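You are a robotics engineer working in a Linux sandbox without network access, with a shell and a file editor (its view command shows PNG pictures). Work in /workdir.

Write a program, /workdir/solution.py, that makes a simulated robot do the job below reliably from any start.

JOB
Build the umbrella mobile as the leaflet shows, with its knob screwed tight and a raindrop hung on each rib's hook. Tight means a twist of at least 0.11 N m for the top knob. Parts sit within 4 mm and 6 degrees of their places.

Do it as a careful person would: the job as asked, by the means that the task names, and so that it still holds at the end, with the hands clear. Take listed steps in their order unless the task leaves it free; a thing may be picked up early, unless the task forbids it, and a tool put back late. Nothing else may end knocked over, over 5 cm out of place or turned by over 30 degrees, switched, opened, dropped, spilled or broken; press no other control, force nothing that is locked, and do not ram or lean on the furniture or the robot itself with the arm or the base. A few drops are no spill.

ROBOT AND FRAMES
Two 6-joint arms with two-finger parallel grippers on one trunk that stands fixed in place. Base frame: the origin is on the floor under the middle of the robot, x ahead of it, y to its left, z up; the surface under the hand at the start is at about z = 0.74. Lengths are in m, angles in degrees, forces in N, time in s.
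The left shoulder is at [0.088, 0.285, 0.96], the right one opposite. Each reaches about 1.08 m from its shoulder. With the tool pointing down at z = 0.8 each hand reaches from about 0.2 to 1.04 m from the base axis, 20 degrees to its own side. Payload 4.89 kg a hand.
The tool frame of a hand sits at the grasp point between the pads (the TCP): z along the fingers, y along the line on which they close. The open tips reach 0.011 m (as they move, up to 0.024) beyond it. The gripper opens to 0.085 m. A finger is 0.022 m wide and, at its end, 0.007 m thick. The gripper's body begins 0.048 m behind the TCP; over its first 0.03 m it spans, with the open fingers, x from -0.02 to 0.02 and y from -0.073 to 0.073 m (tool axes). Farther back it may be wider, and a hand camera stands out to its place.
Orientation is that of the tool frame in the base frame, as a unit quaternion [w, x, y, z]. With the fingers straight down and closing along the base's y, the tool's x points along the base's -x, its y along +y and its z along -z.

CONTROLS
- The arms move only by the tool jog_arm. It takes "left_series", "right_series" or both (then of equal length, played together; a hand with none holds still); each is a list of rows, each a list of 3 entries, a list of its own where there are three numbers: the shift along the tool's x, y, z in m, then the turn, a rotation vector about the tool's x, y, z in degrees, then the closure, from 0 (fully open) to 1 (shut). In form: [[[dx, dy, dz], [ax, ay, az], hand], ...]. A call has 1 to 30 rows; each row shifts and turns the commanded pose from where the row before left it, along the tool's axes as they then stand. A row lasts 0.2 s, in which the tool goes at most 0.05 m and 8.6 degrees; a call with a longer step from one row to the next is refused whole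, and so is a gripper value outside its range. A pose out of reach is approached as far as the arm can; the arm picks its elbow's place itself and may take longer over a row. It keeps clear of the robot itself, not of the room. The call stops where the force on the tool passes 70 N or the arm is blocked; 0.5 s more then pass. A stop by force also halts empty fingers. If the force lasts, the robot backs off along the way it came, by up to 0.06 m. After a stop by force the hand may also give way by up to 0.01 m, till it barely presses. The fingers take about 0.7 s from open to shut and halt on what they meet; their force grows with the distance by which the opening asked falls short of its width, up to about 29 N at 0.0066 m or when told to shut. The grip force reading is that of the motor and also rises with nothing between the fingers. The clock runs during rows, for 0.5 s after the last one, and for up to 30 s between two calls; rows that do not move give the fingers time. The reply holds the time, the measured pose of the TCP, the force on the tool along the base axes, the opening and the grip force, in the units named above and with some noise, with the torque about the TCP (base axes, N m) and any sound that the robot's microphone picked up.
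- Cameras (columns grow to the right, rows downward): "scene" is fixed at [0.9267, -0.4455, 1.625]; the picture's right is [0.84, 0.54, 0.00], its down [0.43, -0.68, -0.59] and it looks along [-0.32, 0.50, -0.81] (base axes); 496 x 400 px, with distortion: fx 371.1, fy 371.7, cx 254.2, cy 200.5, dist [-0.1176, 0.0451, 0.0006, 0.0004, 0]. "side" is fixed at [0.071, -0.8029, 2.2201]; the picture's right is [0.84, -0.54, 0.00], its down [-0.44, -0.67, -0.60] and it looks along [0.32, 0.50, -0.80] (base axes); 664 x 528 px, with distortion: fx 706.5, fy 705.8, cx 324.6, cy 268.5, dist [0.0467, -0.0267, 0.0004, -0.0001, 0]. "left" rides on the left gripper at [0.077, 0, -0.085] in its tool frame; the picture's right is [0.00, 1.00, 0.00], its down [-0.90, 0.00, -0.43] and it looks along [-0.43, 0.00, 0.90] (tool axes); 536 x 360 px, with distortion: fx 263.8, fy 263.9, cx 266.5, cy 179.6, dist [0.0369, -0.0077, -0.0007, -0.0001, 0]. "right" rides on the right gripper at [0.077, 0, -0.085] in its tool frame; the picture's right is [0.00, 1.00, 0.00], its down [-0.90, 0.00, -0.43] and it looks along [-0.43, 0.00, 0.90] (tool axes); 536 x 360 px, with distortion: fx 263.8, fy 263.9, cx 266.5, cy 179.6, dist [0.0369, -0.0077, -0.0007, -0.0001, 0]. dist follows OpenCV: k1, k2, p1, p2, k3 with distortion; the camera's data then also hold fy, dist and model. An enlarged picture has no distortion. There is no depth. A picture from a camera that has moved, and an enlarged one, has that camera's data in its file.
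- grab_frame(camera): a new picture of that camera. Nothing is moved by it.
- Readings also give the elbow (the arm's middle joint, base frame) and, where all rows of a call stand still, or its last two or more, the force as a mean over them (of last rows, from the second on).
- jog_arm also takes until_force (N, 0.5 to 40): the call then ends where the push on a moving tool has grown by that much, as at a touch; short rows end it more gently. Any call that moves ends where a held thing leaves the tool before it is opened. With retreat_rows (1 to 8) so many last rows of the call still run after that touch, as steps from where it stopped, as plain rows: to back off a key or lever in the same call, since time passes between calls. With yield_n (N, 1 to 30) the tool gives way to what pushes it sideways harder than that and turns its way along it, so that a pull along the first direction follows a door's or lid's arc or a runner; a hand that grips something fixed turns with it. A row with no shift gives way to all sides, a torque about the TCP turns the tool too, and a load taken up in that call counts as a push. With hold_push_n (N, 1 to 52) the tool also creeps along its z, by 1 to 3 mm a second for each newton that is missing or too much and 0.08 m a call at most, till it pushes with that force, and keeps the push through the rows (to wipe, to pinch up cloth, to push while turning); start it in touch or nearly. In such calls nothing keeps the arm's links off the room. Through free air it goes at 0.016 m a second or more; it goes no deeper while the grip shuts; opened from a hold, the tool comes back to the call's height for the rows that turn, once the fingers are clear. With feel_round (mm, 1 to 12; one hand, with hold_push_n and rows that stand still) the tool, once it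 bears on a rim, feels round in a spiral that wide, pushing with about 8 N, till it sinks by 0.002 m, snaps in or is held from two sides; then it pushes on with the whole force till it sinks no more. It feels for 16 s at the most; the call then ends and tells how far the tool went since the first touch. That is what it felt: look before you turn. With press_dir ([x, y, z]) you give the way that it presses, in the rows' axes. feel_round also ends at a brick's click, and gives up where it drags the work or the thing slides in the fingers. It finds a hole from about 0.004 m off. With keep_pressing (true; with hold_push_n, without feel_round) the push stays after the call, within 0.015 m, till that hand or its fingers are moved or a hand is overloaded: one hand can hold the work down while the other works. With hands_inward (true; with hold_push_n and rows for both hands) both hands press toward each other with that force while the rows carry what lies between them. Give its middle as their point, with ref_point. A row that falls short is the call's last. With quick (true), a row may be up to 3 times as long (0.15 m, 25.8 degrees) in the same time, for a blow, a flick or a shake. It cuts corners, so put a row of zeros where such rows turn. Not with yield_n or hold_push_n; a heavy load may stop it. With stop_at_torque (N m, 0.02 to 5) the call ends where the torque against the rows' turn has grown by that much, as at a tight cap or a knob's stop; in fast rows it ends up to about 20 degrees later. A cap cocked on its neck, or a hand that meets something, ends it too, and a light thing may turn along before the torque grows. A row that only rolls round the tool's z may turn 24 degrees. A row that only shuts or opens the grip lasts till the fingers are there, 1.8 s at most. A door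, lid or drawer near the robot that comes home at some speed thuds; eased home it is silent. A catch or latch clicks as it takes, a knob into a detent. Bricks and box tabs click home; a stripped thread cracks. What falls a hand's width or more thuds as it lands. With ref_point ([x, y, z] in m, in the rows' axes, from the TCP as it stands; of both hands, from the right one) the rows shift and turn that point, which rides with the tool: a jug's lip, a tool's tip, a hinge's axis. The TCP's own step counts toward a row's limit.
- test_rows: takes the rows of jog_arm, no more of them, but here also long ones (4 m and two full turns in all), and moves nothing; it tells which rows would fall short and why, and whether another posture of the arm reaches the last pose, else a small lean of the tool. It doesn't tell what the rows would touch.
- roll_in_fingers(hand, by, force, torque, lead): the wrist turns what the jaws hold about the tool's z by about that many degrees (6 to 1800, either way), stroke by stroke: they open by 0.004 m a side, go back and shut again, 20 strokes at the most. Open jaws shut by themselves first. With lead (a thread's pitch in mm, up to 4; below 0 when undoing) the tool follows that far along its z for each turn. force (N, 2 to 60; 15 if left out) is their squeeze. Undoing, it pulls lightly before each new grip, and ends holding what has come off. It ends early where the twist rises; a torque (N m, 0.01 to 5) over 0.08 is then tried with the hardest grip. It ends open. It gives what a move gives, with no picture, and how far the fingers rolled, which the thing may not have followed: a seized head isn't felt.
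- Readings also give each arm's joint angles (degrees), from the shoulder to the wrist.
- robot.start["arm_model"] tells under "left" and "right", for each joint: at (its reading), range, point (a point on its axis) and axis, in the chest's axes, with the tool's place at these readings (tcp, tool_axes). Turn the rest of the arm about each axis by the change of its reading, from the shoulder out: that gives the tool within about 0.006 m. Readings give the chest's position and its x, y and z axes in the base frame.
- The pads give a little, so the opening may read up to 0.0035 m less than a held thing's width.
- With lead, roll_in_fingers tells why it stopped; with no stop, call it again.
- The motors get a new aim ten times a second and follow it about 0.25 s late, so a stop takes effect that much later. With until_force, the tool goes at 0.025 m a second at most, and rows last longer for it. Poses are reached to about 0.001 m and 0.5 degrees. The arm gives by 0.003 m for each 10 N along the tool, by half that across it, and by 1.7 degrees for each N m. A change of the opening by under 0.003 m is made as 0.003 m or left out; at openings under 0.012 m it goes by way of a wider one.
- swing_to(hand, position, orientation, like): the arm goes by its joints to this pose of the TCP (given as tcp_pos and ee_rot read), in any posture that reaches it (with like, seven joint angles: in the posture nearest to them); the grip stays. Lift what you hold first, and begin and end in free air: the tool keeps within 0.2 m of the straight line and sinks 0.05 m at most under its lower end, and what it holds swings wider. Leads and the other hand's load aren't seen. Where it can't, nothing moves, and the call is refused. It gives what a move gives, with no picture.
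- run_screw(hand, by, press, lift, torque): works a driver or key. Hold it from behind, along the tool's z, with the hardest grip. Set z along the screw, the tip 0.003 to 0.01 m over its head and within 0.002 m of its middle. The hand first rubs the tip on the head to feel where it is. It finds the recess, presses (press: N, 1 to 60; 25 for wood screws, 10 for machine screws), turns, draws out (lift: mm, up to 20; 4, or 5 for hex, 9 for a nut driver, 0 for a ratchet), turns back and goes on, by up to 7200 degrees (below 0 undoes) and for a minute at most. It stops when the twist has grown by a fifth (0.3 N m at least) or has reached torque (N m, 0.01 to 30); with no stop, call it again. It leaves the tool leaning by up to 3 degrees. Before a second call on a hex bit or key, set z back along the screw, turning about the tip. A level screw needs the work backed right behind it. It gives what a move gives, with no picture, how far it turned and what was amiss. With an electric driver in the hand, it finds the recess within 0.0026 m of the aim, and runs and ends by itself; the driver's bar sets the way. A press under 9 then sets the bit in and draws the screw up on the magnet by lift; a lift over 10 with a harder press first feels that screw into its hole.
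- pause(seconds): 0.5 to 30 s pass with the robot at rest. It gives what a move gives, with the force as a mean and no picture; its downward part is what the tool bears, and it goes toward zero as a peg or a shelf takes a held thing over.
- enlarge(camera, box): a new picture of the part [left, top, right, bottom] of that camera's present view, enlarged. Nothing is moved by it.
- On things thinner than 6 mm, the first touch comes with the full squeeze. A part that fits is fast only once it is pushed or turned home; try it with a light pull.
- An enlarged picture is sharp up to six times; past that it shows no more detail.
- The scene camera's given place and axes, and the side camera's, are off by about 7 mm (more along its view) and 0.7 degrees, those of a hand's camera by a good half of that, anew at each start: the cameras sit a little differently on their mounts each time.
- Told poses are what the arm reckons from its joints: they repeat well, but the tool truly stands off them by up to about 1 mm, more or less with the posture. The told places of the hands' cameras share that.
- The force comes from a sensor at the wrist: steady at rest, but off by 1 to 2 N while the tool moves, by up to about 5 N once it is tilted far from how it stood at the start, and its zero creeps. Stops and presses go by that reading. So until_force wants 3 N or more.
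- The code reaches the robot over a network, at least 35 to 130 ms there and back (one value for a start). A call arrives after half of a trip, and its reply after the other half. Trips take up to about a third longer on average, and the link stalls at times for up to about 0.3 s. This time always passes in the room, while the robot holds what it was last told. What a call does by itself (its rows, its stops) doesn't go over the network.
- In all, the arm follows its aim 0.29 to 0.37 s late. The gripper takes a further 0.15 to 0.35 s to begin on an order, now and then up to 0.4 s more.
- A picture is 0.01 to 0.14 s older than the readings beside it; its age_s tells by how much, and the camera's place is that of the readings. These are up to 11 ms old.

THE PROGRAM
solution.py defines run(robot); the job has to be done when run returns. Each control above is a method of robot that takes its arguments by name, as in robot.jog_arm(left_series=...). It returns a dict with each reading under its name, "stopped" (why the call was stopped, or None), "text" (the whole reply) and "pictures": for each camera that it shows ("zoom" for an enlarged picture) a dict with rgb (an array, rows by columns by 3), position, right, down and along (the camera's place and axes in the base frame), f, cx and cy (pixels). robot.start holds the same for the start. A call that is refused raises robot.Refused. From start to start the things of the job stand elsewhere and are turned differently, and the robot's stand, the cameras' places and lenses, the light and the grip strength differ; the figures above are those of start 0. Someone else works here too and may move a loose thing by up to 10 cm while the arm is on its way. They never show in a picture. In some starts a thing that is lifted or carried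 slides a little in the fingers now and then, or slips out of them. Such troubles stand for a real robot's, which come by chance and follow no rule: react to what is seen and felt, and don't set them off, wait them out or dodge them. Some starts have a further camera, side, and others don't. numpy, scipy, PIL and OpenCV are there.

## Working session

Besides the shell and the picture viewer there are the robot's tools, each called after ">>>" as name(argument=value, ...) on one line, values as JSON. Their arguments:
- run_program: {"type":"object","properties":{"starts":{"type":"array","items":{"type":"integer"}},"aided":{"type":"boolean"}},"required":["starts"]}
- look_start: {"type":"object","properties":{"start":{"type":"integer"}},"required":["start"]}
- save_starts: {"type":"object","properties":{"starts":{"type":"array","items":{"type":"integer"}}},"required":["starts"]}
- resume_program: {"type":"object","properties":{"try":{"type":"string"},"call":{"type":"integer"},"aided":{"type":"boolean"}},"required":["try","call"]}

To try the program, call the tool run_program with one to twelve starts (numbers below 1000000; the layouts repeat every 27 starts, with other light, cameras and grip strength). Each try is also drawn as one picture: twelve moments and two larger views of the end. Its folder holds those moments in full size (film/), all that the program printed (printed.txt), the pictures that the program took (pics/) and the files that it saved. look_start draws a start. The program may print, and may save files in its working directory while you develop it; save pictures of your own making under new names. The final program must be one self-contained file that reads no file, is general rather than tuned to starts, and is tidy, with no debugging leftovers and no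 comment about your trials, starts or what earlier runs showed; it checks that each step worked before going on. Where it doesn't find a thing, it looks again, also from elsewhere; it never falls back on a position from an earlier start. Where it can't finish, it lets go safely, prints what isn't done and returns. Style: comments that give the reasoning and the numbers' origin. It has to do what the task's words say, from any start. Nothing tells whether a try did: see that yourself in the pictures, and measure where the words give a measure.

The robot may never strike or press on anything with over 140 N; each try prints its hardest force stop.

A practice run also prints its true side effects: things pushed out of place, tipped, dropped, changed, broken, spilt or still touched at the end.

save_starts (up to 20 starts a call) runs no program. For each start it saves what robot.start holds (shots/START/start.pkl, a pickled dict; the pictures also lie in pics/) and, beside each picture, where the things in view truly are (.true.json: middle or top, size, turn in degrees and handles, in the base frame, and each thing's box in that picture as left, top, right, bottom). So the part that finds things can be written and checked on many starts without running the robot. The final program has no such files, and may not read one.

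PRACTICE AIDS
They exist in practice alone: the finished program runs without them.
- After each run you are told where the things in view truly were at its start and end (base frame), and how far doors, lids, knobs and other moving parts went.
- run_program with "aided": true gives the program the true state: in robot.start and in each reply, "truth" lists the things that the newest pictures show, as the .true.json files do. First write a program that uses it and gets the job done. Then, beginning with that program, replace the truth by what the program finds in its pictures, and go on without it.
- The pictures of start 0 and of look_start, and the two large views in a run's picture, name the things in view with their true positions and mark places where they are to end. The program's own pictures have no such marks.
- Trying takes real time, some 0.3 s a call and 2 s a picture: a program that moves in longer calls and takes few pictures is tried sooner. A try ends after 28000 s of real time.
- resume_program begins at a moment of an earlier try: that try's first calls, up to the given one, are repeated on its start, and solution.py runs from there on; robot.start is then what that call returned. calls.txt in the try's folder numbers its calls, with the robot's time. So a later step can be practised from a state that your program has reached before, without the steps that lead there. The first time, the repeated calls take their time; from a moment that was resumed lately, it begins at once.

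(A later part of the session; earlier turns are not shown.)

```bash
cd /workdir && cat src/40_arm.py
```

```text
# ---------------------------------------------------------------------------
# An arm with its gripper and camera.
# ---------------------------------------------------------------------------

class Trouble(Exception):
    """A step has not worked."""


class Unseen(Trouble):
    """A part has been sought all over the table in vain."""


CAMERA = shift(0.077, 0, -0.085) @ turn(y=-25.5) @ turn(z=90)      # the hand's camera in the tool's frame


def sighting(point, distance, heading, dip):
    """The tool pose whose camera looks at point along this heading, dipping by this angle."""
    T = turn(z=heading) @ turn(y=dip - 64.5) @ DOWN
    return shift(*(point - carry(T @ CAMERA, [0, 0, distance]))) @ T


class Arm:
    """Moves one hand by poses in the base frame, and keeps track of what it holds."""

    def __init__(self, robot, name):
        self.robot, self.name, self.side = robot, name, 1 if name == "left" else -1
        self.shoulder = np.array([0.06, 0.42 * self.side, 0.96])
        self.mount, self.offset = np.eye(4), np.eye(4)      # corrections to the camera's and the arm's told place
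        self.bias = np.zeros(3)                             # how far off the watching hand sees these fingers
        self.load = None                                    # the part in the fingers
        self.exit = None                                    # the steps (m) that lead out of a tight place
        picture = robot.start["pictures"][name]
        self.f, self.centre = picture["f"], np.array([picture["cx"], picture["cy"]])
        self.size = np.array(picture["rgb"].shape[1::-1])
        self.read(robot.start)
        self.aim, self.closure = self.pose, 0.0

    def read(self, reply):
        """Takes this hand's readings from a reply."""
        w, x, y, z = reply[self.name + "_ee_rot"]
        T = shift(*reply[self.name + "_tcp_pos"])
        T[:3, :3] = Rotation.from_quat([x, y, z, w]).as_matrix()
        self.pose = self.offset @ T
        self.force = np.array(reply.get(self.name + "_mean force", reply[self.name + "_force"]))
        self.width = reply[self.name + "_grip_width"] / MM

    def shift_frame(self, offset):
        change, self.offset = offset @ inv(self.offset), offset
        self.aim, self.pose = change @ self.aim, change @ self.pose

    # From the arm model: the wrist's centre is 0.242 m behind the TCP and 0.133 m beside the plane
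    # in which the arm bends; a link of 0.1 m leads to it from the end of the forearm, and upper arm
    # and forearm are 0.817 m together, of which 0.812 m leave the elbow slightly bent.

    def heading(self, T):
        """The bearing of the arm's plane with the tool at T."""
        wrist = (carry(T, [0, 0, -0.242]) - self.shoulder)[:2]
        return bearing(wrist) + self.side * np.degrees(np.arcsin(0.133 / max(np.linalg.norm(wrist), 0.15)))

    def joints(self, T):
        """The wrist's centre, the joint before it, the forearm's end and the elbow, with the tool at T."""
        across, wrist = turn(z=self.heading(T))[:3, 1], carry(T, [0, 0, -0.242])
        before = wrist - 0.1 * unit(np.cross(T[:3, 2], across))
        half = (before + 0.133 * self.side * across - self.shoulder) / 2
        bend = np.cross(unit(half), across) * np.sqrt(max((0.817 / 2) ** 2 - half @ half, 0))
        return np.array([wrist, before, self.shoulder + 2 * half, self.shoulder + half + bend])

    def reaches(self, T):
        return np.linalg.norm(self.joints(T)[2] - self.shoulder) < 0.812

    def eased(self, T):
        """T, with the fingers leaning away from the robot as far as it takes to reach it."""
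        axis = -turn(z=self.heading(T))[:3, 1]
        for lean in np.arange(0, 45, 0.5):
            leaning = about(place(T), turn(*lean * axis)) @ T
            if self.reaches(leaning):
                return leaning
        raise Trouble(f"the {self.name} hand cannot reach that far")

    def posture(self, T):
        """A pose as place, lean and yaw. The wrist rolls 175 degrees either way from the arm's
        heading, so the yaw is counted from there and a move never crosses the wrist's stop."""
        axis = np.cross(T[:3, 2], [0, 0, 1])
        lean = unit(axis) * np.degrees(np.arctan2(np.linalg.norm(axis), -T[2, 2]))
        middle = self.heading(T)
        return np.r_[place(T), lean, middle + wrap(yaw_of(turn(*-lean) @ T @ DOWN) - middle)]

    def roll(self, T):
        return self.posture(T)[6] - self.heading(T)

    def line(self, start, goal, stride):
        """Poses from start to goal, at most stride (mm) and a row's 8.6 degrees apart."""
        a, b = self.posture(start), self.posture(goal)
        n = int(max(np.linalg.norm((b - a)[:3]) / (stride * MM), np.linalg.norm((b - a)[3:]) / 8.4)) + 1
        # Leaning to keep within reach adds to the turn, which may call for more rows.
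        for _ in range(12):
            poses = [self.eased(shift(*q[:3]) @ turn(*q[3:6]) @ turn(z=q[6]) @ DOWN)
                     for q in np.linspace(a, b, n + 1)[1:]]
            if all(gap(p, q)[1] < 8.5 for p, q in zip([start] + poses, poses)):
                return poses
            n += 1 + n // 4
        raise Trouble(f"the {self.name} hand has no smooth way there")

    def jog(self, poses, **options):
        """Plays the poses as rows. Returns why the robot stopped, if it did."""
        steps = [as_nudge(inv(a) @ b) for a, b in zip([self.aim] + poses, poses)]
        rows = [[(s[:3] * MM).tolist(), s[3:].tolist(), self.closure] for s in steps]
        for i in range(0, len(rows), 30):
            reply = self.robot.jog_arm(**{self.name + "_series": rows[i:i + 30]}, **options)
            self.read(reply)
            stopped = reply["stopped"]
            self.aim = self.pose if stopped else poses[i:i + 30][-1]
            # The thinnest part reads 4 mm, empty fingers next to nothing.
            if self.load and (self.width < 1.5 or "left the tool" in (stopped or "")):
                raise Trouble(f"the {self.let_go('lost')} has slipped out of the fingers")
            if stopped:
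                return stopped
        return None

    def let_go(self, state):
        """Notes that the part is no longer in the fingers, and where it left them."""
        part, self.load = self.load, None
        part.state, part.pose = state, self.pose @ part.pose
        return part

    def move(self, *goals, stride=40):
        """Straight from goal to goal through free air. A still row keeps each corner sharp."""
        poses = [self.aim]
        for goal in goals:
            poses += self.line(poses[-1], goal, stride)
            poses += poses[-1:]
        stopped = self.jog(poses[1:] + poses[-1:])
        if stopped or np.any(gap(self.aim, self.pose) > (12, 4)):
            self.aim = self.pose
            raise Trouble(f"the {self.name} hand stopped on its way ({stopped or 'it fell short'})")
        # Rows are relative, so the pose that the robot holds has to be reckoned along. Of what is
        # missing, half a millimetre or degree at most is friction in the joints; the rest is that reckoning.
        miss = as_nudge(inv(self.aim) @ self.pose)
        self.aim = self.aim @ nudge(miss - np.clip(miss, -1, 1) / 2)

    def travel(self, goal, height):
        """Up to the given height, across, and down to the goal."""
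        if np.any(gap(self.aim, goal) > (5, 2)):
            self.move(*[at_height(T, max(height, T[2, 3])) for T in (self.aim, goal)], goal)

    def back_out(self):
        """Slowly out of a tight place, by the way noted for it or else straight up."""
        steps, self.exit = self.exit or [(0, 0, 0.035)], None
        self.move(*[shift(*step) @ self.aim for step in np.cumsum(steps, axis=0)], stride=10)

    def rise(self, height):
        if self.aim[2, 3] < height - 0.01:
            self.move(at_height(self.aim, height))

    def withdraw(self, height):
        """Clear of whatever the hand is at, and up to this height."""
        if self.exit or self.aim[2, 3] < height - 0.04:
            self.back_out()
        self.rise(height)

    def trim(self, goal, tip=(0, 0, 0)):
        """Moves to the goal, and on if friction leaves the tip (in the tool's frame) beside its place."""
        self.move(goal)
        for slack in (0.35, 0.5):
            miss = carry(goal, tip) - carry(self.pose, tip)
            if np.linalg.norm(miss[:2]) > slack * MM:
                self.move(shift(*miss) @ self.aim)

    def feel(self, goal, force, stride=3):
        """Toward the goal till the push has grown by force. Returns whether it has."""
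        start = self.aim
        stopped = self.jog(self.line(start, goal, stride), until_force=force)
        if stopped:
            way = unit(place(goal) - place(start))
            self.aim = shift(*way * (way @ (place(self.pose) - place(start)))) @ start
        return bool(stopped)

    def set_fingers(self, opening, now=True):
        """Opens to this width (mm), at once or along with the next move. Zero grips with full force."""
        self.closure = float(np.clip(1 - opening / 85, 0, 1))
        if now:
            self.jog([self.aim] * 2)

    def look(self, points=None, margin=10):
        """A picture, enlarged to hold the points with a margin (mm), at most six times."""
        low, high = np.zeros(2), self.size.astype(float)
        if points is not None:
            seen = carry(inv(self.pose @ CAMERA @ self.mount), points)
            depth = np.maximum(seen[:, 2:], 0.03)
            pixels, pad = self.centre + self.f * seen[:, :2] / depth, self.f * margin * MM / depth
            low = np.clip((pixels - pad).min(0), 0, self.size)
            high = np.clip((pixels + pad).max(0), 0, self.size)
        span = self.size * np.clip(np.max((high - low) / self.size), 1 / 6, 1)
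        corner = np.clip((low + high - span) / 2, 0, self.size - span)
        reply = self.robot.enlarge(camera=self.name, box=[int(round(v)) for v in (*corner, *(corner + span))])
        return View(reply["pictures"]["zoom"], self.offset, self.mount)
```

```bash
cd /workdir && cat src/50_bench.py
```

```text
# ---------------------------------------------------------------------------
# The bench: what stands where, and the looking that tells it.
# ---------------------------------------------------------------------------

TABLE = 0.74        # the table's height as the task gives it; it is felt for in calibrate
LIMB = 0.072        # the radius of wrist and forearm, 0.06 m, with a margin
TRAVEL = 0.335      # over the table: a drop, 71 mm below the TCP, then clears the knob by 3 cm
LOW = 0.15          # over the table: a duck then clears all but the mast in the tray, and the hand's camera that too


class Bench:
    """What is known of the table and the things on it, and the means of finding it out."""

    def __init__(self, robot):
        self.robot = robot
        self.left, self.right = self.arms = Arm(robot, "left"), Arm(robot, "right")
        self.table, self.wall = TABLE, None     # the table's z, and the y of the wall on its left
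        self.leaflet = shift(x=2.0)             # the middle of its foot; out of the way till it has been seen
        self.attempt = 0                        # how often the present step has failed
        self.parts = kit()
        self.rng = np.random.default_rng(0)
        # The boards' poses, and "top": the base's frame as the mast leans and turns in its socket.
        self.where = {}

    @property
    def high(self):
        return self.table + TRAVEL

    def other(self, arm):
        return self.right if arm is self.left else self.left

    def built(self, kind):
        return [part for part in self.parts if part.kind is kind and part.state in ("placed", "built")]

    def site(self, part):
        return self.where[part.frame] @ part.site

    def store(self, part):
        return self.where[part.holder] @ part.store

    def standing(self):
        """The parts whose places are known, with their poses."""
        return [(part, self.store(part) if part.state == "stored" else self.site(part))
                for part in self.parts if part.state in ("stored", "placed", "built")]

    def furniture(self):
        """Points all over the boards and the parts that stand on them."""
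        return np.concatenate([carry(self.where[name], board.solid) for name, board in BOARDS.items()]
                              + [carry(pose, part.kind.solid) for part, pose in self.standing()])

    def obstacles(self, point):
        """What stands round a point. Beyond 6 cm only wide parts of the hand matter, and fewer points do."""
        sheet = grid(*[np.arange(-0.3, 0.3, 0.0025)] * 2).reshape(-1, 3)
        # The leaflet leans back by 25 degrees. The sheet is wider than it, so a part may lie beyond its line.
        leaflet = self.leaflet @ shift(x=max(carry(inv(self.leaflet), point)[0] + 0.02, 0)) @ turn(y=-65)
        points = np.r_[self.furniture(), sheet + [*point[:2], self.table], carry(leaflet, sheet),
                       carry(shift(point[0], self.wall, self.table) @ turn(x=90), sheet)]
        distance = np.linalg.norm(points - point, axis=1)
        return points[(self.rng.random(len(points)) * distance ** 2 < 0.06 ** 2) & (distance < 0.3)]

    # -- Places for the hands -------------------------------------------------

    def free(self, arm, T):
        """Whether the arm can hold this pose clear of the trunk, the wall on the left and the other hand."""
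        x, y, _ = carry(T, [(0, 0, -0.242), (0, 0, -0.048), place(CAMERA)]).T
        return (arm.reaches(T) and abs(arm.roll(T)) < 165 and x.min() > 0.24
                and max(*arm.joints(T)[:, 1], y[1], y[2] - 0.03) < self.wall - LIMB
                and np.min(arm.side * (y - self.other(arm).pose[1, 3])) > 0.16)

    def approachable(self, arm, goal, furniture):
        """Whether the hand can come to the goal along its fingers, with wrist and forearm clear of everything."""
        joints = arm.joints(goal)
        limb = np.linspace(joints[:-1], joints[1:], 8).reshape(-1, 3)
        return (self.free(arm, goal) and self.free(arm, run_up(goal))
                and limb[:, 2].min() > self.table + LIMB and cdist(limb, furniture[::40]).min() > LIMB)

    def park(self, arm):
        arm.travel(upright([0.42, 0.39 * arm.side, self.high], 0) @ DOWN, self.high)

    def watch(self, arm, height=None):
        """To the post from which this hand sees both the mobile and what the other one holds at this height."""
        post = sighting(place(at_height(self.where["base"], (height or self.high) - 0.06)), 0.4, -80 * arm.side, 30)
        arm.travel(shift(y=min(self.wall - LIMB - arm.joints(post)[2, 1], 0) * 1.3) @ post, self.high)

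    def bring(self, arm, goal):
        """Takes the hand to over the goal. If it is low it stays so, where it can pass the mast in the tray.

        The gripper spans 73 mm to either side, so it keeps 95 mm from the mast, if need be by a way round.
        """
        level = at_height(goal, arm.aim[2, 3])
        mast = place(at_height(self.where["tray"] @ at(*MAST_STORE), level[2, 3]))
        halfway = unit(unit(place(arm.aim) - mast) + unit(place(level) - mast))
        aside = shift(*mast + 0.15 * halfway - place(level)) @ level
        for way in ([level], [aside, level]) if level[2, 3] < self.table + LOW + 0.01 else ():
            corners = np.array([place(T) for T in [arm.aim] + way])
            if np.linalg.norm(np.linspace(corners[:-1], corners[1:]) - mast, axis=-1).min() > 0.095:
                log("bring low", len(way))  # DEV
                return arm.move(*way)
        return arm.travel(at_height(goal, self.high), self.high)

    def vantages(self, arm, point, dip):
        """The poses, all round a point and at about the height of travel, from which the hand can look at it."""
        distance = max((self.high + 0.075 - point[2]) / np.sin(np.radians(dip)), 0.25)
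        poses = [sighting(point, distance, heading, dip) for heading in range(-150, 151, 15)]
        return [T for T in poses if self.free(arm, T)]

    # -- The boards -----------------------------------------------------------

    def note(self, name, T):
        if name == "base":
            self.where["top"] = T @ inv(self.where["base"]) @ self.where["top"] if "top" in self.where else T
        self.where[name] = T

    def find(self, arm, name, anew=False):
        """Seeks a board in wide pictures: over the middle of the table, then nearer, then farther."""
        board, known = BOARDS[name], self.where.get(name)
        level = self.table + board.height * MM
        # Tray and rack are told from their half-turned selves by their contents, which dwindle.
        yaws = range(0, 360, 5) if known is None or name == "base" else yaw_of(known) + np.arange(-40, 41, 5)
        if not arm.load:
            arm.set_fingers(85, now=False)
        for x in (0.7, 0.5, 0.9):
            spot = np.array([x, (0.04 if name == "base" else 0.2) * arm.side, self.table])
            arm.travel(sighting(spot, 0.52, 0, 70), self.high)
            view = arm.look()
            # What stands on the base hides its shape from the search, so there the outline picks the yaw.
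            guesses = search(view, board.patches, shift(*spot[:2], level), 0.45, 0.004, yaws)
            guesses = guesses if name == "base" else guesses[:1]
            T, share = max((refit([view], [board.outline], T, (9, 9, 9, 0, 0, 4), (12, 6, 3, 2))
                            for T in guesses + [known] * (known is not None)), key=lambda fit: fit[1].min())
            log("find", name, x, share, P(T))  # DEV
            if share.min() > 0.35:
                if name == "rack":
                    self.find_wall(view, spot)
                    self.find_leaflet(view, spot)
                if known is None or anew or np.any(gap(known, at_height(T, level)) > (4, 2)):
                    self.note(name, at_height(T, level))
                return
        raise Trouble(f"the {name} is not to be seen")

    def find_wall(self, view, spot):
        """The wall begins where the table's colour ends, left of the spot that is in the middle of the view."""
        strip = spot + grid(np.arange(-0.2, 0.05, 0.01), np.arange(0.3, 0.55, 0.005))
        tints = np.median(tint(view.under(view.rgb, strip))[..., :2], axis=0)
        self.wall = strip[0, 1 + np.argmax(np.linalg.norm(tints[2:] - tints[:-2], axis=1)), 1]
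        log("wall", self.wall)  # DEV

    def find_leaflet(self, view, spot):
        """The leaflet is the largest white patch on the table. It stands on the line that fits closest before that."""
        cells = spot + grid(np.arange(-0.1, 0.5, 0.005), np.arange(-0.5, self.wall - spot[1] - 0.02, 0.005))
        colours = view.under(view.rgb, cells) * view.shows(view.project(cells))[..., None]
        # The fingers are grey too, but far darker than the table, which fills most of the view.
        white = (GREY.member(colours) > 0.5) & (colours.sum(-1) > 0.85 * np.median(view.rgb.sum(-1)))
        blobs = ndimage.label(ndimage.binary_opening(white, iterations=2))[0]
        patch = cells[blobs == 1 + np.argmax(np.bincount(blobs.ravel(), minlength=2)[1:])]
        if len(patch) > 400:        # 100 cm2, more than any part
            poses = [upright(patch.mean(0), yaw) for yaw in range(-25, 26)]
            fronts = [carry(inv(T), patch)[:, 0].min() for T in poses]
            self.leaflet = poses[np.argmax(fronts)] @ shift(x=max(fronts))

    def follow(self, arm, name, rough=False):
        """Measures a board's place again from where the hand is, just before it is needed.

        Rough is for a camera whose mount is not yet known, which may put the board a centimetre off.
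        """
        outline, T = BOARDS[name].outline, self.where[name]
        # The upper and lower edges of tray and rack look alike, and may show as little as 4 mm apart.
        reaches = (16, 12, 8, 4, 2, 1)[0 if rough else 2:] if name == "base" else (2.5, 1.5, 1)
        spread = (9, 9, 9, 1, 1, 3) if rough else (4, 4, 0.5, 0, 0, 2)
        new, share = refit([arm.look(carry(T, outline.points))], [outline], T, spread, reaches)
        log("follow", name, as_nudge(inv(T) @ new), share)  # DEV
        # From this near, 40 % or more of the base's outline is in view, and 20 % or more of the others'.
        if share.min() < (0.25 if name == "base" else 0.14):
            self.moved(arm, name)
        self.note(name, upright([*place(new)[:2], T[2, 3]], yaw_of(new)))

    def moved(self, arm, name):
        """A board does not show where it should: finds it anew and ends the step, to be run again."""
        arm.withdraw(self.high)
        self.find(arm, name)
        raise Trouble(f"the {name} was not where it had been")

    def calibrate(self, arm):
        """Finds how the camera sits on the hand, from views of the base. Returns the base's pose."""
        base = self.where["base"]
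        p, middle = place(base), arm.heading(base @ DOWN)
        views = []

        def view_from(*goals):
            arm.move(*goals)
            views.append(arm.look(carry(base, BASE_TOP.points), 20))
            if refit(views[-1:], [BASE_TOP], base, (9, 9, 9, 1, 1, 3), (12, 8, 4, 2))[1].min() < 0.3:
                raise Trouble("the base was not where it had been")

        for aside in (-0.03, 0.13):
            view_from(upright(p + [-0.03, aside * arm.side, 0.3], middle) @ DOWN)
        low = [arm.eased(upright(p + [0, 0, 0.13], middle) @ DOWN) @ turn(z=a) for a in (0, 100, -100)]
        view_from(at_height(low[0], self.high), low[0])
        view_from(low[1])
        view_from(low[2])
        # The shut fingertips find the height of the base's top, beside the collar.
        arm.set_fingers(0, now=False)
        spot = raised(upright(p + [-0.04, 0.02 * arm.side, 0], middle) @ DOWN, fingertips(0))
        arm.move(raised(spot, 60))
        arm.feel(raised(spot, 15), 6, 5)
        touched = arm.feel(raised(spot, -12), 4, 2)
        top = carry(arm.pose @ at(z=fingertips(0)), (0, 0, 0))[2]
        if not touched or abs(top - p[2]) > 9 * MM:
            raise Trouble("the base was not where it had been")
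        base = at_height(base, top)
        arm.set_fingers(85, now=False)
        view_from(at_height(arm.aim, self.high), sighting(p, 0.44, -80 * arm.side, 40))

        # The three low views differ by a roll of the wrist alone and agree exactly. The others
        # are taken in other postures, and each may be off by a fraction of a millimetre.
        def poses(x):
            slack = [x[10:13], x[13:16], *np.zeros((3, 3)), x[16:19]]
            scale = np.diag([1 + x[19] / 100] * 3 + [1])
            return [inv(view.told @ nudge(x[:6])) @ at(*s) @ base @ nudge([*x[6:9], 0, 0, x[9]]) @ scale
                    for view, s in zip(views, slack)]

        x, shares = fit([(view, BASE_TOP) for view in views], poses,
                        [5, 5, 8, 0.6, 0.6, 0.6, 10, 10, 0.2, 3] + [0.3] * 9 + [0.3], (12, 8, 4, 2, 1, 1))
        log("calibrate", arm.name, base[2, 3] * 1000 - 762, x[:10], shares)  # DEV
        if shares.min() < 0.35:
            raise Trouble("the views of the base do not agree")
        arm.mount = nudge(x[:6])
        return base @ nudge([*x[6:9], 0, 0, x[9]])

    # -- The mobile -----------------------------------------------------------

    def sight_top(self, arm):
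        """Measures how the mast leans and is turned, by the uppermost parts that it carries.

        Its socket leaves it about a degree of lean and a few degrees of turn. Hub and cap are seen
        from straight above, by the hand that is to work on them; the ribs by both hands.
        """
        parts = self.built(RIB) if self.built(KNOB) else self.built(CAP) or self.built(HUB)
        top, models, sites = self.where["top"], [part.kind.models[0] for part in parts], [part.site for part in parts]
        points = np.concatenate([carry(top @ site, model.points) for model, site in zip(models, sites)])
        views = [hand.look(points, 12) for hand in (self.arms if len(parts) > 1 else [arm])]
        spread = (0, 0, 0.3, 1.2, 1.2, 0 if parts[0].kind is CAP else 3)
        new, shares = refit(views, models, top, spread, (7, 4, 2, 1, 0.6), within=sites)
        log("top", as_nudge(inv(self.where["base"]) @ new), np.sort(shares.ravel())[::-1][:4])  # DEV
        if shares.max() < 0.25:
            self.moved(arm, "base")
        self.where["top"] = at_height(new, top[2, 3])

    def confirm(self, arm, part):
        """Looks whether the part shows where it should: from the watching hand's post, else from nearer."""
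        site, model = self.site(part), part.kind.models[0]
        points = carry(site, model.points)
        middle = points.mean(0)

        def squareness(T):
            return abs(unit(middle - place(T @ CAMERA)) @ site[:3, 1]) if part.kind.flat else 1.0

        def shows(hand):
            # One picture cannot tell distance, so the outline may only shift and turn across the view.
            view = hand.look(points, 15)
            F = framed(middle, np.cross(middle - place(view.pose), (0, 0, 1)), middle - place(view.pose))
            new, share = refit([view], [model], F, (3, 3, 0, 0, 0, 3), within=inv(F) @ site)
            log("confirm", part, hand.name, gap(F, new), share, squareness(hand.pose))  # DEV
            # Over half of the hub's outline is its slots; with less in view it could be upside down.
            return share.min() > (0.55 if part.kind is HUB else 0.3) and np.all(gap(F, new) < (3.5, 5))

        def nearer():
            for dip in (50, 40):
                for T in sorted(self.vantages(arm, middle, dip), key=squareness)[:-5:-3]:
                    arm.travel(T, self.high)
                    yield arm

        watcher = self.other(arm)
        if not (squareness(watcher.pose) > 0.35 and shows(watcher) or any(map(shows, nearer()))):
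            part.state, part.pose = "lost", site
            raise Trouble(f"the {part} does not show in its place")
        part.state = "built"

    # -- A part that has gone astray --------------------------------------------

    def unexplained(self, view, kind):
        """How much each pixel looks like this kind of part and unlike what is known to be there."""
        paint, tints = kind.models[0].paint, tint(view.rgb)
        like, ground = paint.member(view.rgb), np.zeros(view.size[::-1], int)
        for i, (name, board) in enumerate(BOARDS.items(), 1):
            ground[view.covered(carry(self.where[name], board.solid), 2.5)] = i
        taken, explained = np.zeros(like.shape, bool), np.zeros(like.shape)
        for part, pose in self.standing():
            covered = view.covered(carry(pose, part.kind.solid), 2)
            taken |= covered
            # Over a known part of the same colour nothing can be told.
            own = part.kind.models[0].paint
            painted, bare = own.member(view.rgb[covered]), WOOD.member(view.rgb[covered])
            alike = 0.75 * painted if own is paint else np.maximum(painted, bare)
            explained[covered] = np.maximum(explained[covered], alike)
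        # Nor does the usual tint of the table, or of a board, count on it.
        for i in np.unique(ground[~taken]):
            usual = np.median(tints[(ground == i) & ~taken], axis=0)
            like[ground == i] *= 1 - np.exp(-np.sum(((tints[ground == i] - usual) / (0.13, 0.13, 1.0)) ** 2, axis=1))
        return cv2.GaussianBlur(np.float32(like * (1 - explained)), (0, 0), 1.5)

    def rests(self, kind, T, furniture):
        """Whether a part at this pose touches the furniture or lies on the table; a plate would lie flat there.

        The leaflet's drawings of the parts do neither.
        """
        solid = carry(T, kind.solid)
        height = solid[:, 2].mean() - 4 * MM if kind.flat else solid[:, 2].min()
        return height < self.table + 5 * MM or furniture.query(solid, distance_upper_bound=5 * MM)[0].min() < 5 * MM

    def recognise(self, part, views, spot):
        """How much of the part shows near the spot in these views, from 0 to 1, and its best pose there."""
        kind = part.kind
        masks = [self.unexplained(view, kind) for view in views]
        # Places that show the colour in two views or more; up high only the mobile could hold anything.
        cells = np.moveaxis(np.mgrid[-0.16:0.16:0.004, -0.16:0.16:0.004, 0:0.24:0.004], 0, -1) + [*spot[:2], self.table]
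        # The leaflet has the colour of a splash, but no part shows as much as 3500 mm2.
        seen = np.array([view.under(view.small_blobs(mask, spot, 3500), cells) * view.shows(view.project(cells))
                         for view, mask in zip(views, masks)])
        over_base = np.linalg.norm((cells - place(self.where["base"]))[..., :2], axis=-1) < 0.13
        votes = np.mean(seen * np.roll(seen, 1, axis=0), axis=0) + 2 * seen.prod(0)
        votes = ndimage.gaussian_filter(votes * (over_base | (cells[..., 2] < self.table + 0.1)), 2)
        peaks = (votes == ndimage.maximum_filter(votes, 9)) & (votes > 0.02)
        on, off = kind.probes
        weights = np.r_[np.full(len(on), 1 / len(on)), np.full(len(off), -0.5 / max(len(off), 1))]
        centred = shift(*kind.solid.mean(0))
        guesses = [self.store(part), self.site(part), part.pose]
        for rank, peak in enumerate(cells[peaks][np.argsort(-votes[peaks])[:6]]):
            distinct = []
            for T in match(views, masks, np.r_[on, off], weights, peak, self.rng):
                if not any(kind.alike(T, U) for U in distinct):
                    distinct.append(T)
            guesses += distinct[:10 if rank == 0 else 5]
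        twins = [place(pose @ centred) for other, pose in self.standing() if other.kind is kind]
        best, furniture = (0.0, 0.0, None), KDTree(self.furniture())
        for T in (T @ aspect for T in guesses for aspect in kind.aspects):
            T, shares = refit(views, kind.models, T @ centred, (4, 4, 4, 8, 8, 8), within=inv(centred))
            T = T @ inv(centred)
            coloured = min(0.4 + np.mean([view.under(mask, carry(T @ aspect, on)) for view, mask in zip(views, masks)
                                          for aspect in kind.aspects]), 1)
            coloured *= 1 if self.rests(kind, T, furniture) else 0.6
            weight = evidence(views, kind.models, T, shares) * coloured
            log("   guess", weight, coloured, shares.ravel(), as_nudge(T @ centred))  # DEV
            if (weight > best[0] and carry(T, kind.solid)[:, 2].min() > self.table - 4 * MM
                    and all(np.linalg.norm(twin - place(T @ centred)) > 6 * MM for twin in twins)):
                best = weight, shares[:, 0].mean() * coloured, T
        return best[1:]

    def look_round(self, spot, half, normal):
        """Three views of a square (m) round the spot: from two sides, 120 degrees apart, and from above.

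        None should see a face with this normal edge-on. A little chance makes a second look differ from the first.
        """
        def ray(T):
            return unit(spot - place(T @ CAMERA))

        def merit(T):
            return min(abs(ray(T) @ normal), 0.5) + self.rng.uniform(0, 0.05)

        def apart(a, b):
            return abs(wrap(bearing(ray(a)) - bearing(ray(b))))

        arm = self.left if spot[1] > 0 else self.right
        self.park(self.other(arm))
        arm.set_fingers(85, now=False)
        low = self.vantages(arm, spot, 52)
        steep = self.vantages(arm, spot, 72) or self.vantages(arm, spot, 62) or low
        if len(low) < 2:
            return []
        a, b = max(combinations(low, 2), key=lambda pair: sum(map(merit, pair)) - abs(apart(*pair) - 120) / 200)
        between = max(steep, key=lambda T: merit(T) + min(apart(T, a), apart(T, b), 60) / 300
                      - abs(arm.roll(T) - arm.roll(a)) / 3000)
        views = []
        for T in (a, between, b):
            arm.travel(T, self.high)
            views.append(arm.look(spot[None], half / MM))
        return views

    def locate(self, part):
        """Seeks a lost part, from where it was last known outward over the table."""
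        middle, before = part.kind.solid.mean(0), part.pose
        last = carry(before, middle)
        self.park(self.right)
        for name in ("base", "rack"):
            self.find(self.left, name)
        self.park(self.left)
        self.find(self.right, "tray")
        spots = [np.array([last[0] + x, last[1] + y, self.table + 0.03])
                 for x in np.arange(-3, 4) * 0.2 for y in np.arange(-5, 6) * 0.2]
        # The table is 1.2 m wide; nothing beyond x = 1 m could be reached.
        spots = [spot for spot in spots if 0.25 < spot[0] < 1.0 and 0 < self.wall - spot[1] < 1.2]
        # A plate that stands on edge mostly does so in a slot of its holder. Later searches try other sides.
        normal = (turn(z=self.rng.uniform(0, 180) * (self.attempt >= 4)) @ self.store(part))[:3, 1]
        # Stray edges bear out a fifth of an outline or so, the part itself half of it or more.
        best = 0.3, None
        for spot in sorted(spots, key=lambda spot: np.linalg.norm(spot - last)):
            views = self.look_round(spot, 0.13, normal)
            merit, pose = self.recognise(part, views, spot) if views else (0, None)
            log("locate", part, spot, merit, None if pose is None else as_nudge(pose))  # DEV
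            if merit > 0.18:
                # Enlarged pictures, centred on it, settle whether that is the part and just how it lies.
                part.pose, spot = pose, carry(pose, middle)
                views = self.look_round(spot, np.ptp(part.kind.solid, axis=0).max() / 2 + 0.025,
                                        pose[:3, 1] if part.kind.flat else (0, 0, 1))
                merit, pose = self.recognise(part, views, spot) if views else (0, None)
                log("closer", part, spot, merit, None if pose is None else as_nudge(pose))  # DEV
                best = max(best, (merit, pose), key=lambda option: option[0])
                if merit > 0.45:
                    break
        if best[1] is None:
            part.pose = before
            raise Unseen(f"the {part} is not to be seen")
        part.state, part.pose = "built" if self.is_home(part, best[1]) else "loose", best[1]
        # How the round mast is turned hardly shows, but back in the tray's socket it can be turned only one way.
        if part.kind is MAST and MAST.alike(part.pose, self.store(part)):
            part.state = "stored"
        # Nor does it show how the knob lies. Till its bore has been seen, it is taken to lie as it did.
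        if part.kind is KNOB:
            part.pose = shift(*carry(part.pose, middle) - carry(before, middle)) @ before
            on_rod = np.all(np.abs(place(part.pose) - place(raised(self.site(part), 3))) < np.array([4, 4, 6]) * MM)
            part.state = "placed" if on_rod else "loose"

    def is_home(self, part, pose):
        """Whether the pose is within the job's 4 mm and 6 degrees of the part's site, with a little to spare."""
        error, middle = inv(self.site(part)) @ pose, part.kind.solid.mean(0)
        askew = abs(wrap(yaw_of(error), part.kind.period)) * part.kind.flat
        return (np.linalg.norm(carry(error, middle) - middle) < 3.2 * MM
                and error[2, 2] > np.cos(np.radians(5)) and askew < 5.5)
```

```bash
cd /workdir && sed -n 1,330p src/60_job.py
```

```text
# ---------------------------------------------------------------------------
# The job.
# ---------------------------------------------------------------------------

TRIES = 12          # of one step; getting a fallen part upright again can take several
TIGHT = 0.17        # N m: half as much again as the job asks, for the noise in the wrist's reading


class Job(Bench):
    """The handling: every step checks its outcome, and raises Trouble if that is not as it should be."""

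    # -- Getting ready ----------------------------------------------------------

    def survey(self):
        """Finds rack, tray and base, and brings both arms and their cameras into one frame."""
        self.find(self.left, "rack")
        self.find(self.right, "tray")
        self.park(self.right)
        self.find(self.left, "base")
        self.draw_base_near()
        self.right.shift_frame(np.eye(4))
        base = self.calibrate(self.left)
        self.note("base", base)
        self.watch(self.left)
        # The arms reckon their places about a millimetre apart; the right one is put in the left one's frame.
        apart = place(base) - place(self.calibrate(self.right))
        if np.linalg.norm(apart) > 5 * MM:
            raise Trouble("the base was not where it had been")
        self.right.shift_frame(shift(*apart))
        self.table = base[2, 3] - BOARDS["base"].height * MM
        # With the cameras' mounts known, tray and rack are found to a millimetre or two.
        for arm, name in ((self.right, "tray"), (self.left, "rack")):
            self.find(arm, name, anew=True)

    def draw_base_near(self):
        """Sets the base nearer if the hands could not reach all round the finished mobile."""
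        def within_reach(p, spare=0.0):
            # The hands go up to 0.135 m from the mast at 0.17 m over the base, and need room to watch it.
            return abs(p[1]) + spare < 0.08 and all(
                arm.reaches(upright(p + [*(0.135 + spare) * unit(p[:2] - arm.shoulder[:2]), 0.17], 0) @ DOWN)
                for arm in self.arms)

        def leeway(p):
            """How far (mm) the base would be from tray and rack."""
            rim = carry(shift(*p - now) @ self.where["base"], BASE_TOP.points)
            outside = [np.abs(carry(inv(self.where[name]), rim)[:, :2]) / MM - BOARDS[name].corners.max(0)
                       for name in ("tray", "rack")]
            return np.linalg.norm(np.maximum(np.concatenate(outside), 0), axis=1).min()

        now = place(self.where["base"])
        if within_reach(now) or self.built(MAST):
            return
        spots = [now + [x, y, 0] for x in np.arange(-0.3, 0.05, 0.01) for y in np.arange(-0.15, 0.15, 0.01)]
        spots = [p for p in spots if within_reach(p, 0.01) and leeway(p) > 6]
        spots = [p for p in spots if min(map(leeway, np.linspace(now, p, 6))) >= min(leeway(now), 6) - 1]
        if not spots:
            return
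        goal = min(spots, key=lambda p: np.linalg.norm(p - now) / MM + 3 * max(0, 35 - leeway(p)))
        arm = self.left
        # The collar has twelve flats, 33 mm across; the fingertips stay 2 mm over the base's top.
        grip = min((at(z=25.5) @ turn(z=a) @ DOWN for a in range(15, 360, 30)),
                   key=lambda T: abs(arm.roll(self.where["base"] @ T)))
        arm.set_fingers(60, now=False)
        arm.travel(raised(self.where["base"] @ grip, 70), self.high)
        self.follow(arm, "base", rough=True)
        grip, way = self.where["base"] @ grip, shift(*goal - place(self.where["base"]))
        arm.feel(grip, 6, 5)
        arm.set_fingers(0)
        log("collar", arm.width, place(way))  # DEV
        try:
            if abs(arm.width - 33) > 3:
                raise Trouble("the base's collar is not between the fingers")
            # Its weight of 10 N takes up 3 mm of the lift.
            if arm.jog(arm.line(grip, raised(grip, 7), 4) + arm.line(raised(grip, 7), way @ raised(grip, 7), 12)):
                raise Trouble("the base does not move")
            arm.feel(way @ raised(grip, -1), 9, 1.5)
        finally:
            arm.set_fingers(60)
        self.note("base", way @ self.where["base"])
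        arm.withdraw(self.high)

    # -- Choosing a grip --------------------------------------------------------

    def awkwardness(self, arm, T, at_base):
        """Grows as the wrist nears its stop, and as knuckles or camera near the mast or the ribs."""
        posts = [(pose, 8) for part, pose in self.standing() if part.kind is MAST and part.state == "stored"]
        if self.built(MAST) and not at_base:
            posts.append((self.where["base"], 122 if self.built(RIB) else 32))
        cost = (arm.roll(T) / 165) ** 2 + 100 * (abs(arm.roll(T)) > 165) + 50 * (not arm.reaches(raised(T, 30)))
        for post, radius in posts:
            for x, y, size in ((0, 50, 25), (0, -50, 25), (77, 0, 32)):
                space = np.linalg.norm((place(T @ at(x, y)) - place(post))[:2]) / MM - size - radius
                cost += max(0, (40 - space) / 15) ** 2
        return cost

    def best_site(self, arm, part, grip):
        """Of the turns in which the part fits its site, the easiest from this grip: cost and site."""
        sites = [part.site @ turn(z=a) for a in range(0, 360, part.kind.period)]
        # A rib is best held with the camera on the hub's side, where it keeps over the mobile.
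        extra = 3 * (part.kind is RIB and grip[0, 0] > 0)
        costs = [extra + self.awkwardness(arm, self.where[part.frame] @ site @ grip, True) for site in sites]
        return min(costs), sites[np.argmin(costs)]

    def cost_to_go(self, arm, part, grip, width):
        """What is left to do from a grip: building the part in, or one pass to the other hand, or two."""
        if workable(part.kind, grip):
            return min(self.best_site(arm, part, grip)[0], 10)
        return 5 + min([cost for cost, _, _ in passes(part.kind, grip, width, thorough=False)], default=5)

    # -- Taking a part ----------------------------------------------------------

    def take(self, arm, part, pose, width, play):
        """Shuts the fingers on the part, which is at this pose, and checks them for its width."""
        # Fingers that miss swing on forward, so they are sent only as far as the full squeeze needs.
        opened, least = arm.width, max(0.9 * width - 3.5, 2.5)
        arm.set_fingers(least - 4 if width > 20 else 0)
        log("gripped", part, arm.width, width, arm.force)  # DEV
        if not least < arm.width < 1.1 * width + 2:
            arm.set_fingers(opened)
            return False
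        arm.set_fingers(0, now=False)
        # The pads centre the part between them, and square a flat one to themselves.
        held = inv(arm.pose) @ pose
        if workable(part.kind, inv(held)):
            held = at(y=-carry(held, part.kind.solid.mean(0))[1] / MM) @ held
        if part.kind.flat and abs(held[1, 1]) > 0.7:
            pivot = np.array([0, 0, 0.015])
            normal = held[:3, 1] * np.sign(held[1, 1])
            held = about(pivot, turn(*np.degrees(np.cross(normal, (0, 1, 0))))) @ held
            held[1, 3] = 0
        arm.load, part.state, part.pose, part.play = part, "held", held, play
        return True

    def lift(self, arm, unloaded):
        """Lifts a part out of its place. No part weighs 1 N; with 3 N more than unloaded, its holder hangs on it."""
        start, part = arm.aim, arm.load
        arm.back_out()
        log("lifted", unloaded[2] - arm.force[2])  # DEV
        if unloaded[2] - arm.force[2] > 3:
            arm.feel(start, 12)
            arm.let_go("lost")
            arm.set_fingers(opening_for(arm.width))
            raise Trouble(f"the {part} is stuck")

    def pick(self, part):
        """Takes a part from its place in the tray or the rack, with the hand on that side."""
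        arm, kind = self.right if part.holder == "tray" else self.left, part.kind
        self.watch(self.other(arm))
        # Only the mast is so tall that the tool may have to lean to reach it.
        grip = min((grip for grip in kind.grips if kind is MAST or grip[2, 2] < -0.999),
                   key=lambda grip: self.awkwardness(arm, self.store(part) @ grip, False)
                   + self.best_site(arm, part, grip)[0] + 200 * (1 + grip[2, 2]))
        arm.set_fingers(min(kind.width + 17, 85), now=False)
        arm.travel(raised(self.store(part) @ grip, 70), self.high)
        self.follow(arm, part.holder)
        store = self.store(part)
        arm.trim(raised(store @ grip, 45))
        unloaded = arm.force
        blocked = arm.feel(shift(*place(arm.aim) - place(arm.pose)) @ store @ grip, 6, 5)
        if blocked or not self.take(arm, part, store, kind.width, (4, 0, 4, 0, 1 if kind is KNOB else 4, 0)):
            part.state, part.pose = "lost", store
            raise Trouble(f"the {part} is not in its place in the {part.holder}")
        self.lift(arm, unloaded)
        # Ducks and splashes need not pass over anything tall, so they stay low, where a fall does least harm.
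        arm.rise(self.table + LOW if kind in (DUCK, SPLASH) else self.high)

    def approach(self, arm, goal, opening, beyond):
        """Along the fingers to the goal, the last 4 cm by feel. Returns whether they touched, and the force before."""
        arm.set_fingers(opening, now=False)
        arm.travel(run_up(goal), self.high)
        arm.exit = [place(run_up(goal)) - place(goal @ at(z=-40))]
        arm.trim(goal @ at(z=-40))
        unloaded = arm.force
        return arm.feel(shift(*place(arm.aim) - place(arm.pose)) @ goal @ at(z=beyond), 4, 1.5), unloaded

    def gather(self, part):
        """Takes a part up however it lies, by the best pinch that the things round it allow."""
        kind, pose = part.kind, part.pose
        middle = carry(pose, kind.solid.mean(0))
        arm, obstacles, furniture = self.left if middle[1] > 0 else self.right, self.obstacles(middle), self.furniture()
        self.park(self.other(arm))
        # A little chance in the costs makes a second try differ from a first that has failed.
        options = [(cost + self.rng.uniform(0, 0.8 * part.misses) + (arm.roll(pose @ grip) / 165) ** 2, grip, width)
                   for cost, grip, width in pinches(kind, -pose[2, :3], carry(inv(pose), obstacles))
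                   if self.approachable(arm, pose @ grip, furniture)]
        part.state, part.misses = "lost", part.misses + 1
        if not options or part.misses % 3 == 0:
            self.drag(arm, carry(pose, kind.solid), obstacles)
            raise Trouble(f"there was no getting hold of the {part} where it lay")
        cost, grip, width = min(sorted(options, key=lambda option: option[0])[:60],
                                key=lambda option: option[0] + self.cost_to_go(arm, part, *option[1:]))
        log("gather", part, len(options), cost, width, as_nudge(grip), workable(kind, grip))  # DEV
        # What the part lies on is felt for, and the tips then keep 0.5 mm over it as they swing shut.
        goal, swing = pose @ grip, fingertips(width) - fingertips(opening_for(width))
        beyond = 0 if workable(kind, grip) and kind.flat else swing + 2.5
        touched, unloaded = self.approach(arm, goal, opening_for(width), beyond)
        short = swing - as_nudge(inv(goal) @ arm.pose)[2]
        log("reached", touched, short, arm.force)  # DEV
        if touched and short > 4:
            raise Trouble(f"the fingers met something on their way to the {part}")
        if touched or beyond:
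            arm.move(arm.aim @ at(z=-swing - 0.5 if touched else -swing))
        if not self.take(arm, part, pose, width, (4, 1, 3, 5, 6, 6)):
            raise Trouble(f"the fingers missed the {part}")
        from_mast = (middle - place(self.where["top"])) * (1, 1, 0)
        if not self.built(RIB) or np.linalg.norm(from_mast) > 0.15 or middle[2] > self.site(self.built(RIB)[0])[2, 3]:
            arm.exit = None
        elif middle[2] > self.table + 0.08:
            arm.exit = [(0, 0, 0.007), 0.035 * unit(from_mast)]             # off a hook
        else:
            arm.exit = [(0, 0, 0.014), place(run_up(goal)) - place(goal)]   # out from under the ribs
        self.lift(arm, unloaded)
        arm.rise(self.high)
        part.misses = 0

    def drag(self, arm, solid, obstacles):
        """Draws a part toward more room with the fingertips, whose rubber grips it better than wood does."""
        furniture = self.furniture()
        options = [way for way in drags(solid, obstacles, self.rng) if self.approachable(arm, way[1], furniture)]
        if options:
            cost, goal, way = min(options, key=lambda option: option[0])
            log("drag", len(options), cost, as_nudge(goal @ at(z=24.5) @ DOWN), way * 1000)  # DEV
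            if self.approach(arm, goal, 0, 4)[0]:
                # The arm gives 0.3 mm for each newton, so a millimetre deeper it presses with some 3 N.
                pressed = raised(arm.aim, -1)
                arm.jog([pressed] + arm.line(pressed, shift(*way) @ pressed, 4))
                log("dragged", arm.force)  # DEV

    def present(self, arm, part, by_faces):
        """Shows the part in the fingers to the cameras. Returns their views, the watching hand's first.

        The hand stands with its own camera over the mast, turned as near to how it will build the part in
        as leaves that open to the watching hand. This looks at the back of a finger where the part reaches
        well beyond the pads and may swing between them, else through the gap between the fingers.
        """
        watcher, grip = self.other(arm), inv(part.pose)
        roll = arm.roll(self.where[part.frame] @ self.best_site(arm, part, grip)[1] @ grip)
        self.watch(watcher)
        shows = []
        for yaw in (90, 270) if by_faces or part.kind is MAST else (0, 180):
            tcp = place(upright(place(at_height(self.where["base"], self.high)), yaw - 80 * watcher.side) @ at(77))
            shows.append(upright(tcp, yaw + bearing(tcp - place(watcher.pose @ CAMERA))) @ DOWN)
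        self.bring(arm, min(shows, key=lambda T: abs(arm.roll(T) - roll) + 999 * (abs(arm.roll(T)) > 165)))
        self.watch(watcher, arm.aim[2, 3])
        points = carry(arm.pose @ part.pose, part.kind.solid)
        view = watcher.look(points, 30)
        view.displace(-arm.bias)
        if not by_faces:
            return [view, arm.look(points, 15)]
        # The arms agree to a millimetre or two only. A pad that shows clearly before a plate tells by how much.
        near_pad = pad(np.sign(carry(inv(arm.pose), place(view.pose))[1]), part.kind.models[0].paint)
        seen, share = refit([view], [near_pad], arm.pose, (1, 0, 1, 0, 0, 0), (3, 1.5, 0.8))
        log("pad", as_nudge(inv(arm.pose) @ seen), share)  # DEV
        if share.min() > 0.2:
            arm.bias = arm.bias + place(seen) - place(arm.pose)
            view.displace(place(arm.pose) - place(seen))
        return [view]

    def inspect(self, arm, part):
        """Measures how the part really sits in the fingers."""
        kind = part.kind
        by_faces = kind.flat and abs(part.pose[1, 1]) > 0.7
        views = self.present(arm, part, by_faces)
        tool = arm.pose @ at(z=15)          # the middle of the pads
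        play = np.array(part.play) * (1, 0, 1, 0, 1, 0) if by_faces else np.maximum(part.play, (0, 0.3, 0, 0.5, 0, 0))

        def best_of(starts):
            # A part that was gathered up may also be the other way up than it seemed where it lay.
            fits = []
            for within in (at(z=-15) @ part.pose @ aspect for aspect in kind.aspects[:2 if part.play[3] else 1]):
                for start in starts:
                    new, shares = refit(views, kind.models, tool, play, (6, 3, 1.5, 0.8), start, within)
                    # The first is what is expected, and gives way only to a clearly better fit.
                    weight = evidence(views, kind.models, new @ within, shares + 0.05 * (not fits))
                    fits.append((weight, new @ within, shares))
            return max(fits, key=lambda fit: fit[0])[1:]

        # A part that slides does so between the pads: mostly downward, and it may swing as it goes.
        new, shares = best_of([(0, 0, z, 0, 0, 0) for z in (0, 6, 12)])
        if shares.max() < 0.45:
            starts = [(x, 0, z, 0, pitch, 0)
                      for x in (0, -8, 8) for z in range(-6, 25, 6) for pitch in range(-30, 31, 15)]
            if by_faces:
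                # A plate may hang by a mere corner, so it is also sought all over the plane between the pads.
                plane, face = arm.pose @ part.pose @ turn(x=90), kind.models[0].faces[0]
                patch = face.paint, 0, face.points[:, ::2] / MM
                found = search(views[0], [patch], plane, 0.09, 0.001, range(-120, 121, 8))
                starts += [as_nudge(inv(tool) @ T @ inv(plane) @ tool) for T in found]
            new, shares = best_of(starts)
        log("inspect", part, as_nudge(inv(tool) @ new @ inv(at(z=-15) @ part.pose)), shares.ravel())  # DEV
        if shares.max() < 0.2:
            self.put_down(arm)
            raise Trouble(f"the {part} cannot be made out in the fingers")
        part.pose = inv(arm.pose) @ new

    def hand_over(self, giver, part):
        """Passes the part to the other hand, in a grip that is nearer to the one it is built in from."""
        taker, kind, held = self.other(giver), part.kind, part.pose
        middle, options = carry(held, kind.solid.mean(0)), []
        for cost, grip, width in sorted(passes(kind, inv(held), giver.width), key=lambda option: option[0])[:60]:
            # The tools form a V, each leaning toward its own shoulder, in the clear before the robot.
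            z = (held @ grip)[:3, 2]
            vee = framed(middle, giver.side * (z - (0, 0, 1)), -(z + (0, 0, 1)))
            cost += self.cost_to_go(taker, part, grip, width)
            for swing in (0, -25, 25):
                T = upright([0.5, 0, self.high + 0.02], swing) @ inv(vee)
                poses = (giver, T), (taker, T @ held @ grip), (taker, T @ held @ grip @ at(z=-90))
                if all(arm.reaches(pose) and abs(arm.roll(pose)) < 160 for arm, pose in poses):
                    options.append((cost + abs(swing) / 25 + self.rng.uniform(0, 0.5 * self.attempt), T, grip, width))
        if not options:
            self.put_down(giver)
            raise Trouble(f"the other hand cannot get at the {part}")
        cost, T, grip, width = min(options, key=lambda option: option[0])
        log("pass", part, len(options), cost, width, as_nudge(grip), giver.roll(T), taker.roll(T @ held @ grip))  # DEV
        taker.set_fingers(opening_for(width), now=False)
        self.park(taker)
        giver.travel(T, self.high)
        pose = giver.pose @ held
        taker.travel(pose @ grip @ at(z=-90), self.high)
        taker.exit = [-0.09 * (pose @ grip)[:3, 2]]
        taker.trim(pose @ grip @ at(z=-50))
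        if taker.feel(pose @ grip, 4) or not self.take(taker, part, pose, width, (4, 1, 3, 3, 6, 3)):
            raise Trouble(f"the other hand missed the {part}")
        giver.load = None
        giver.set_fingers(giver.width + 10)
        giver.move(giver.aim @ at(z=-90), stride=15)
        taker.exit = None
        self.park(giver)
```

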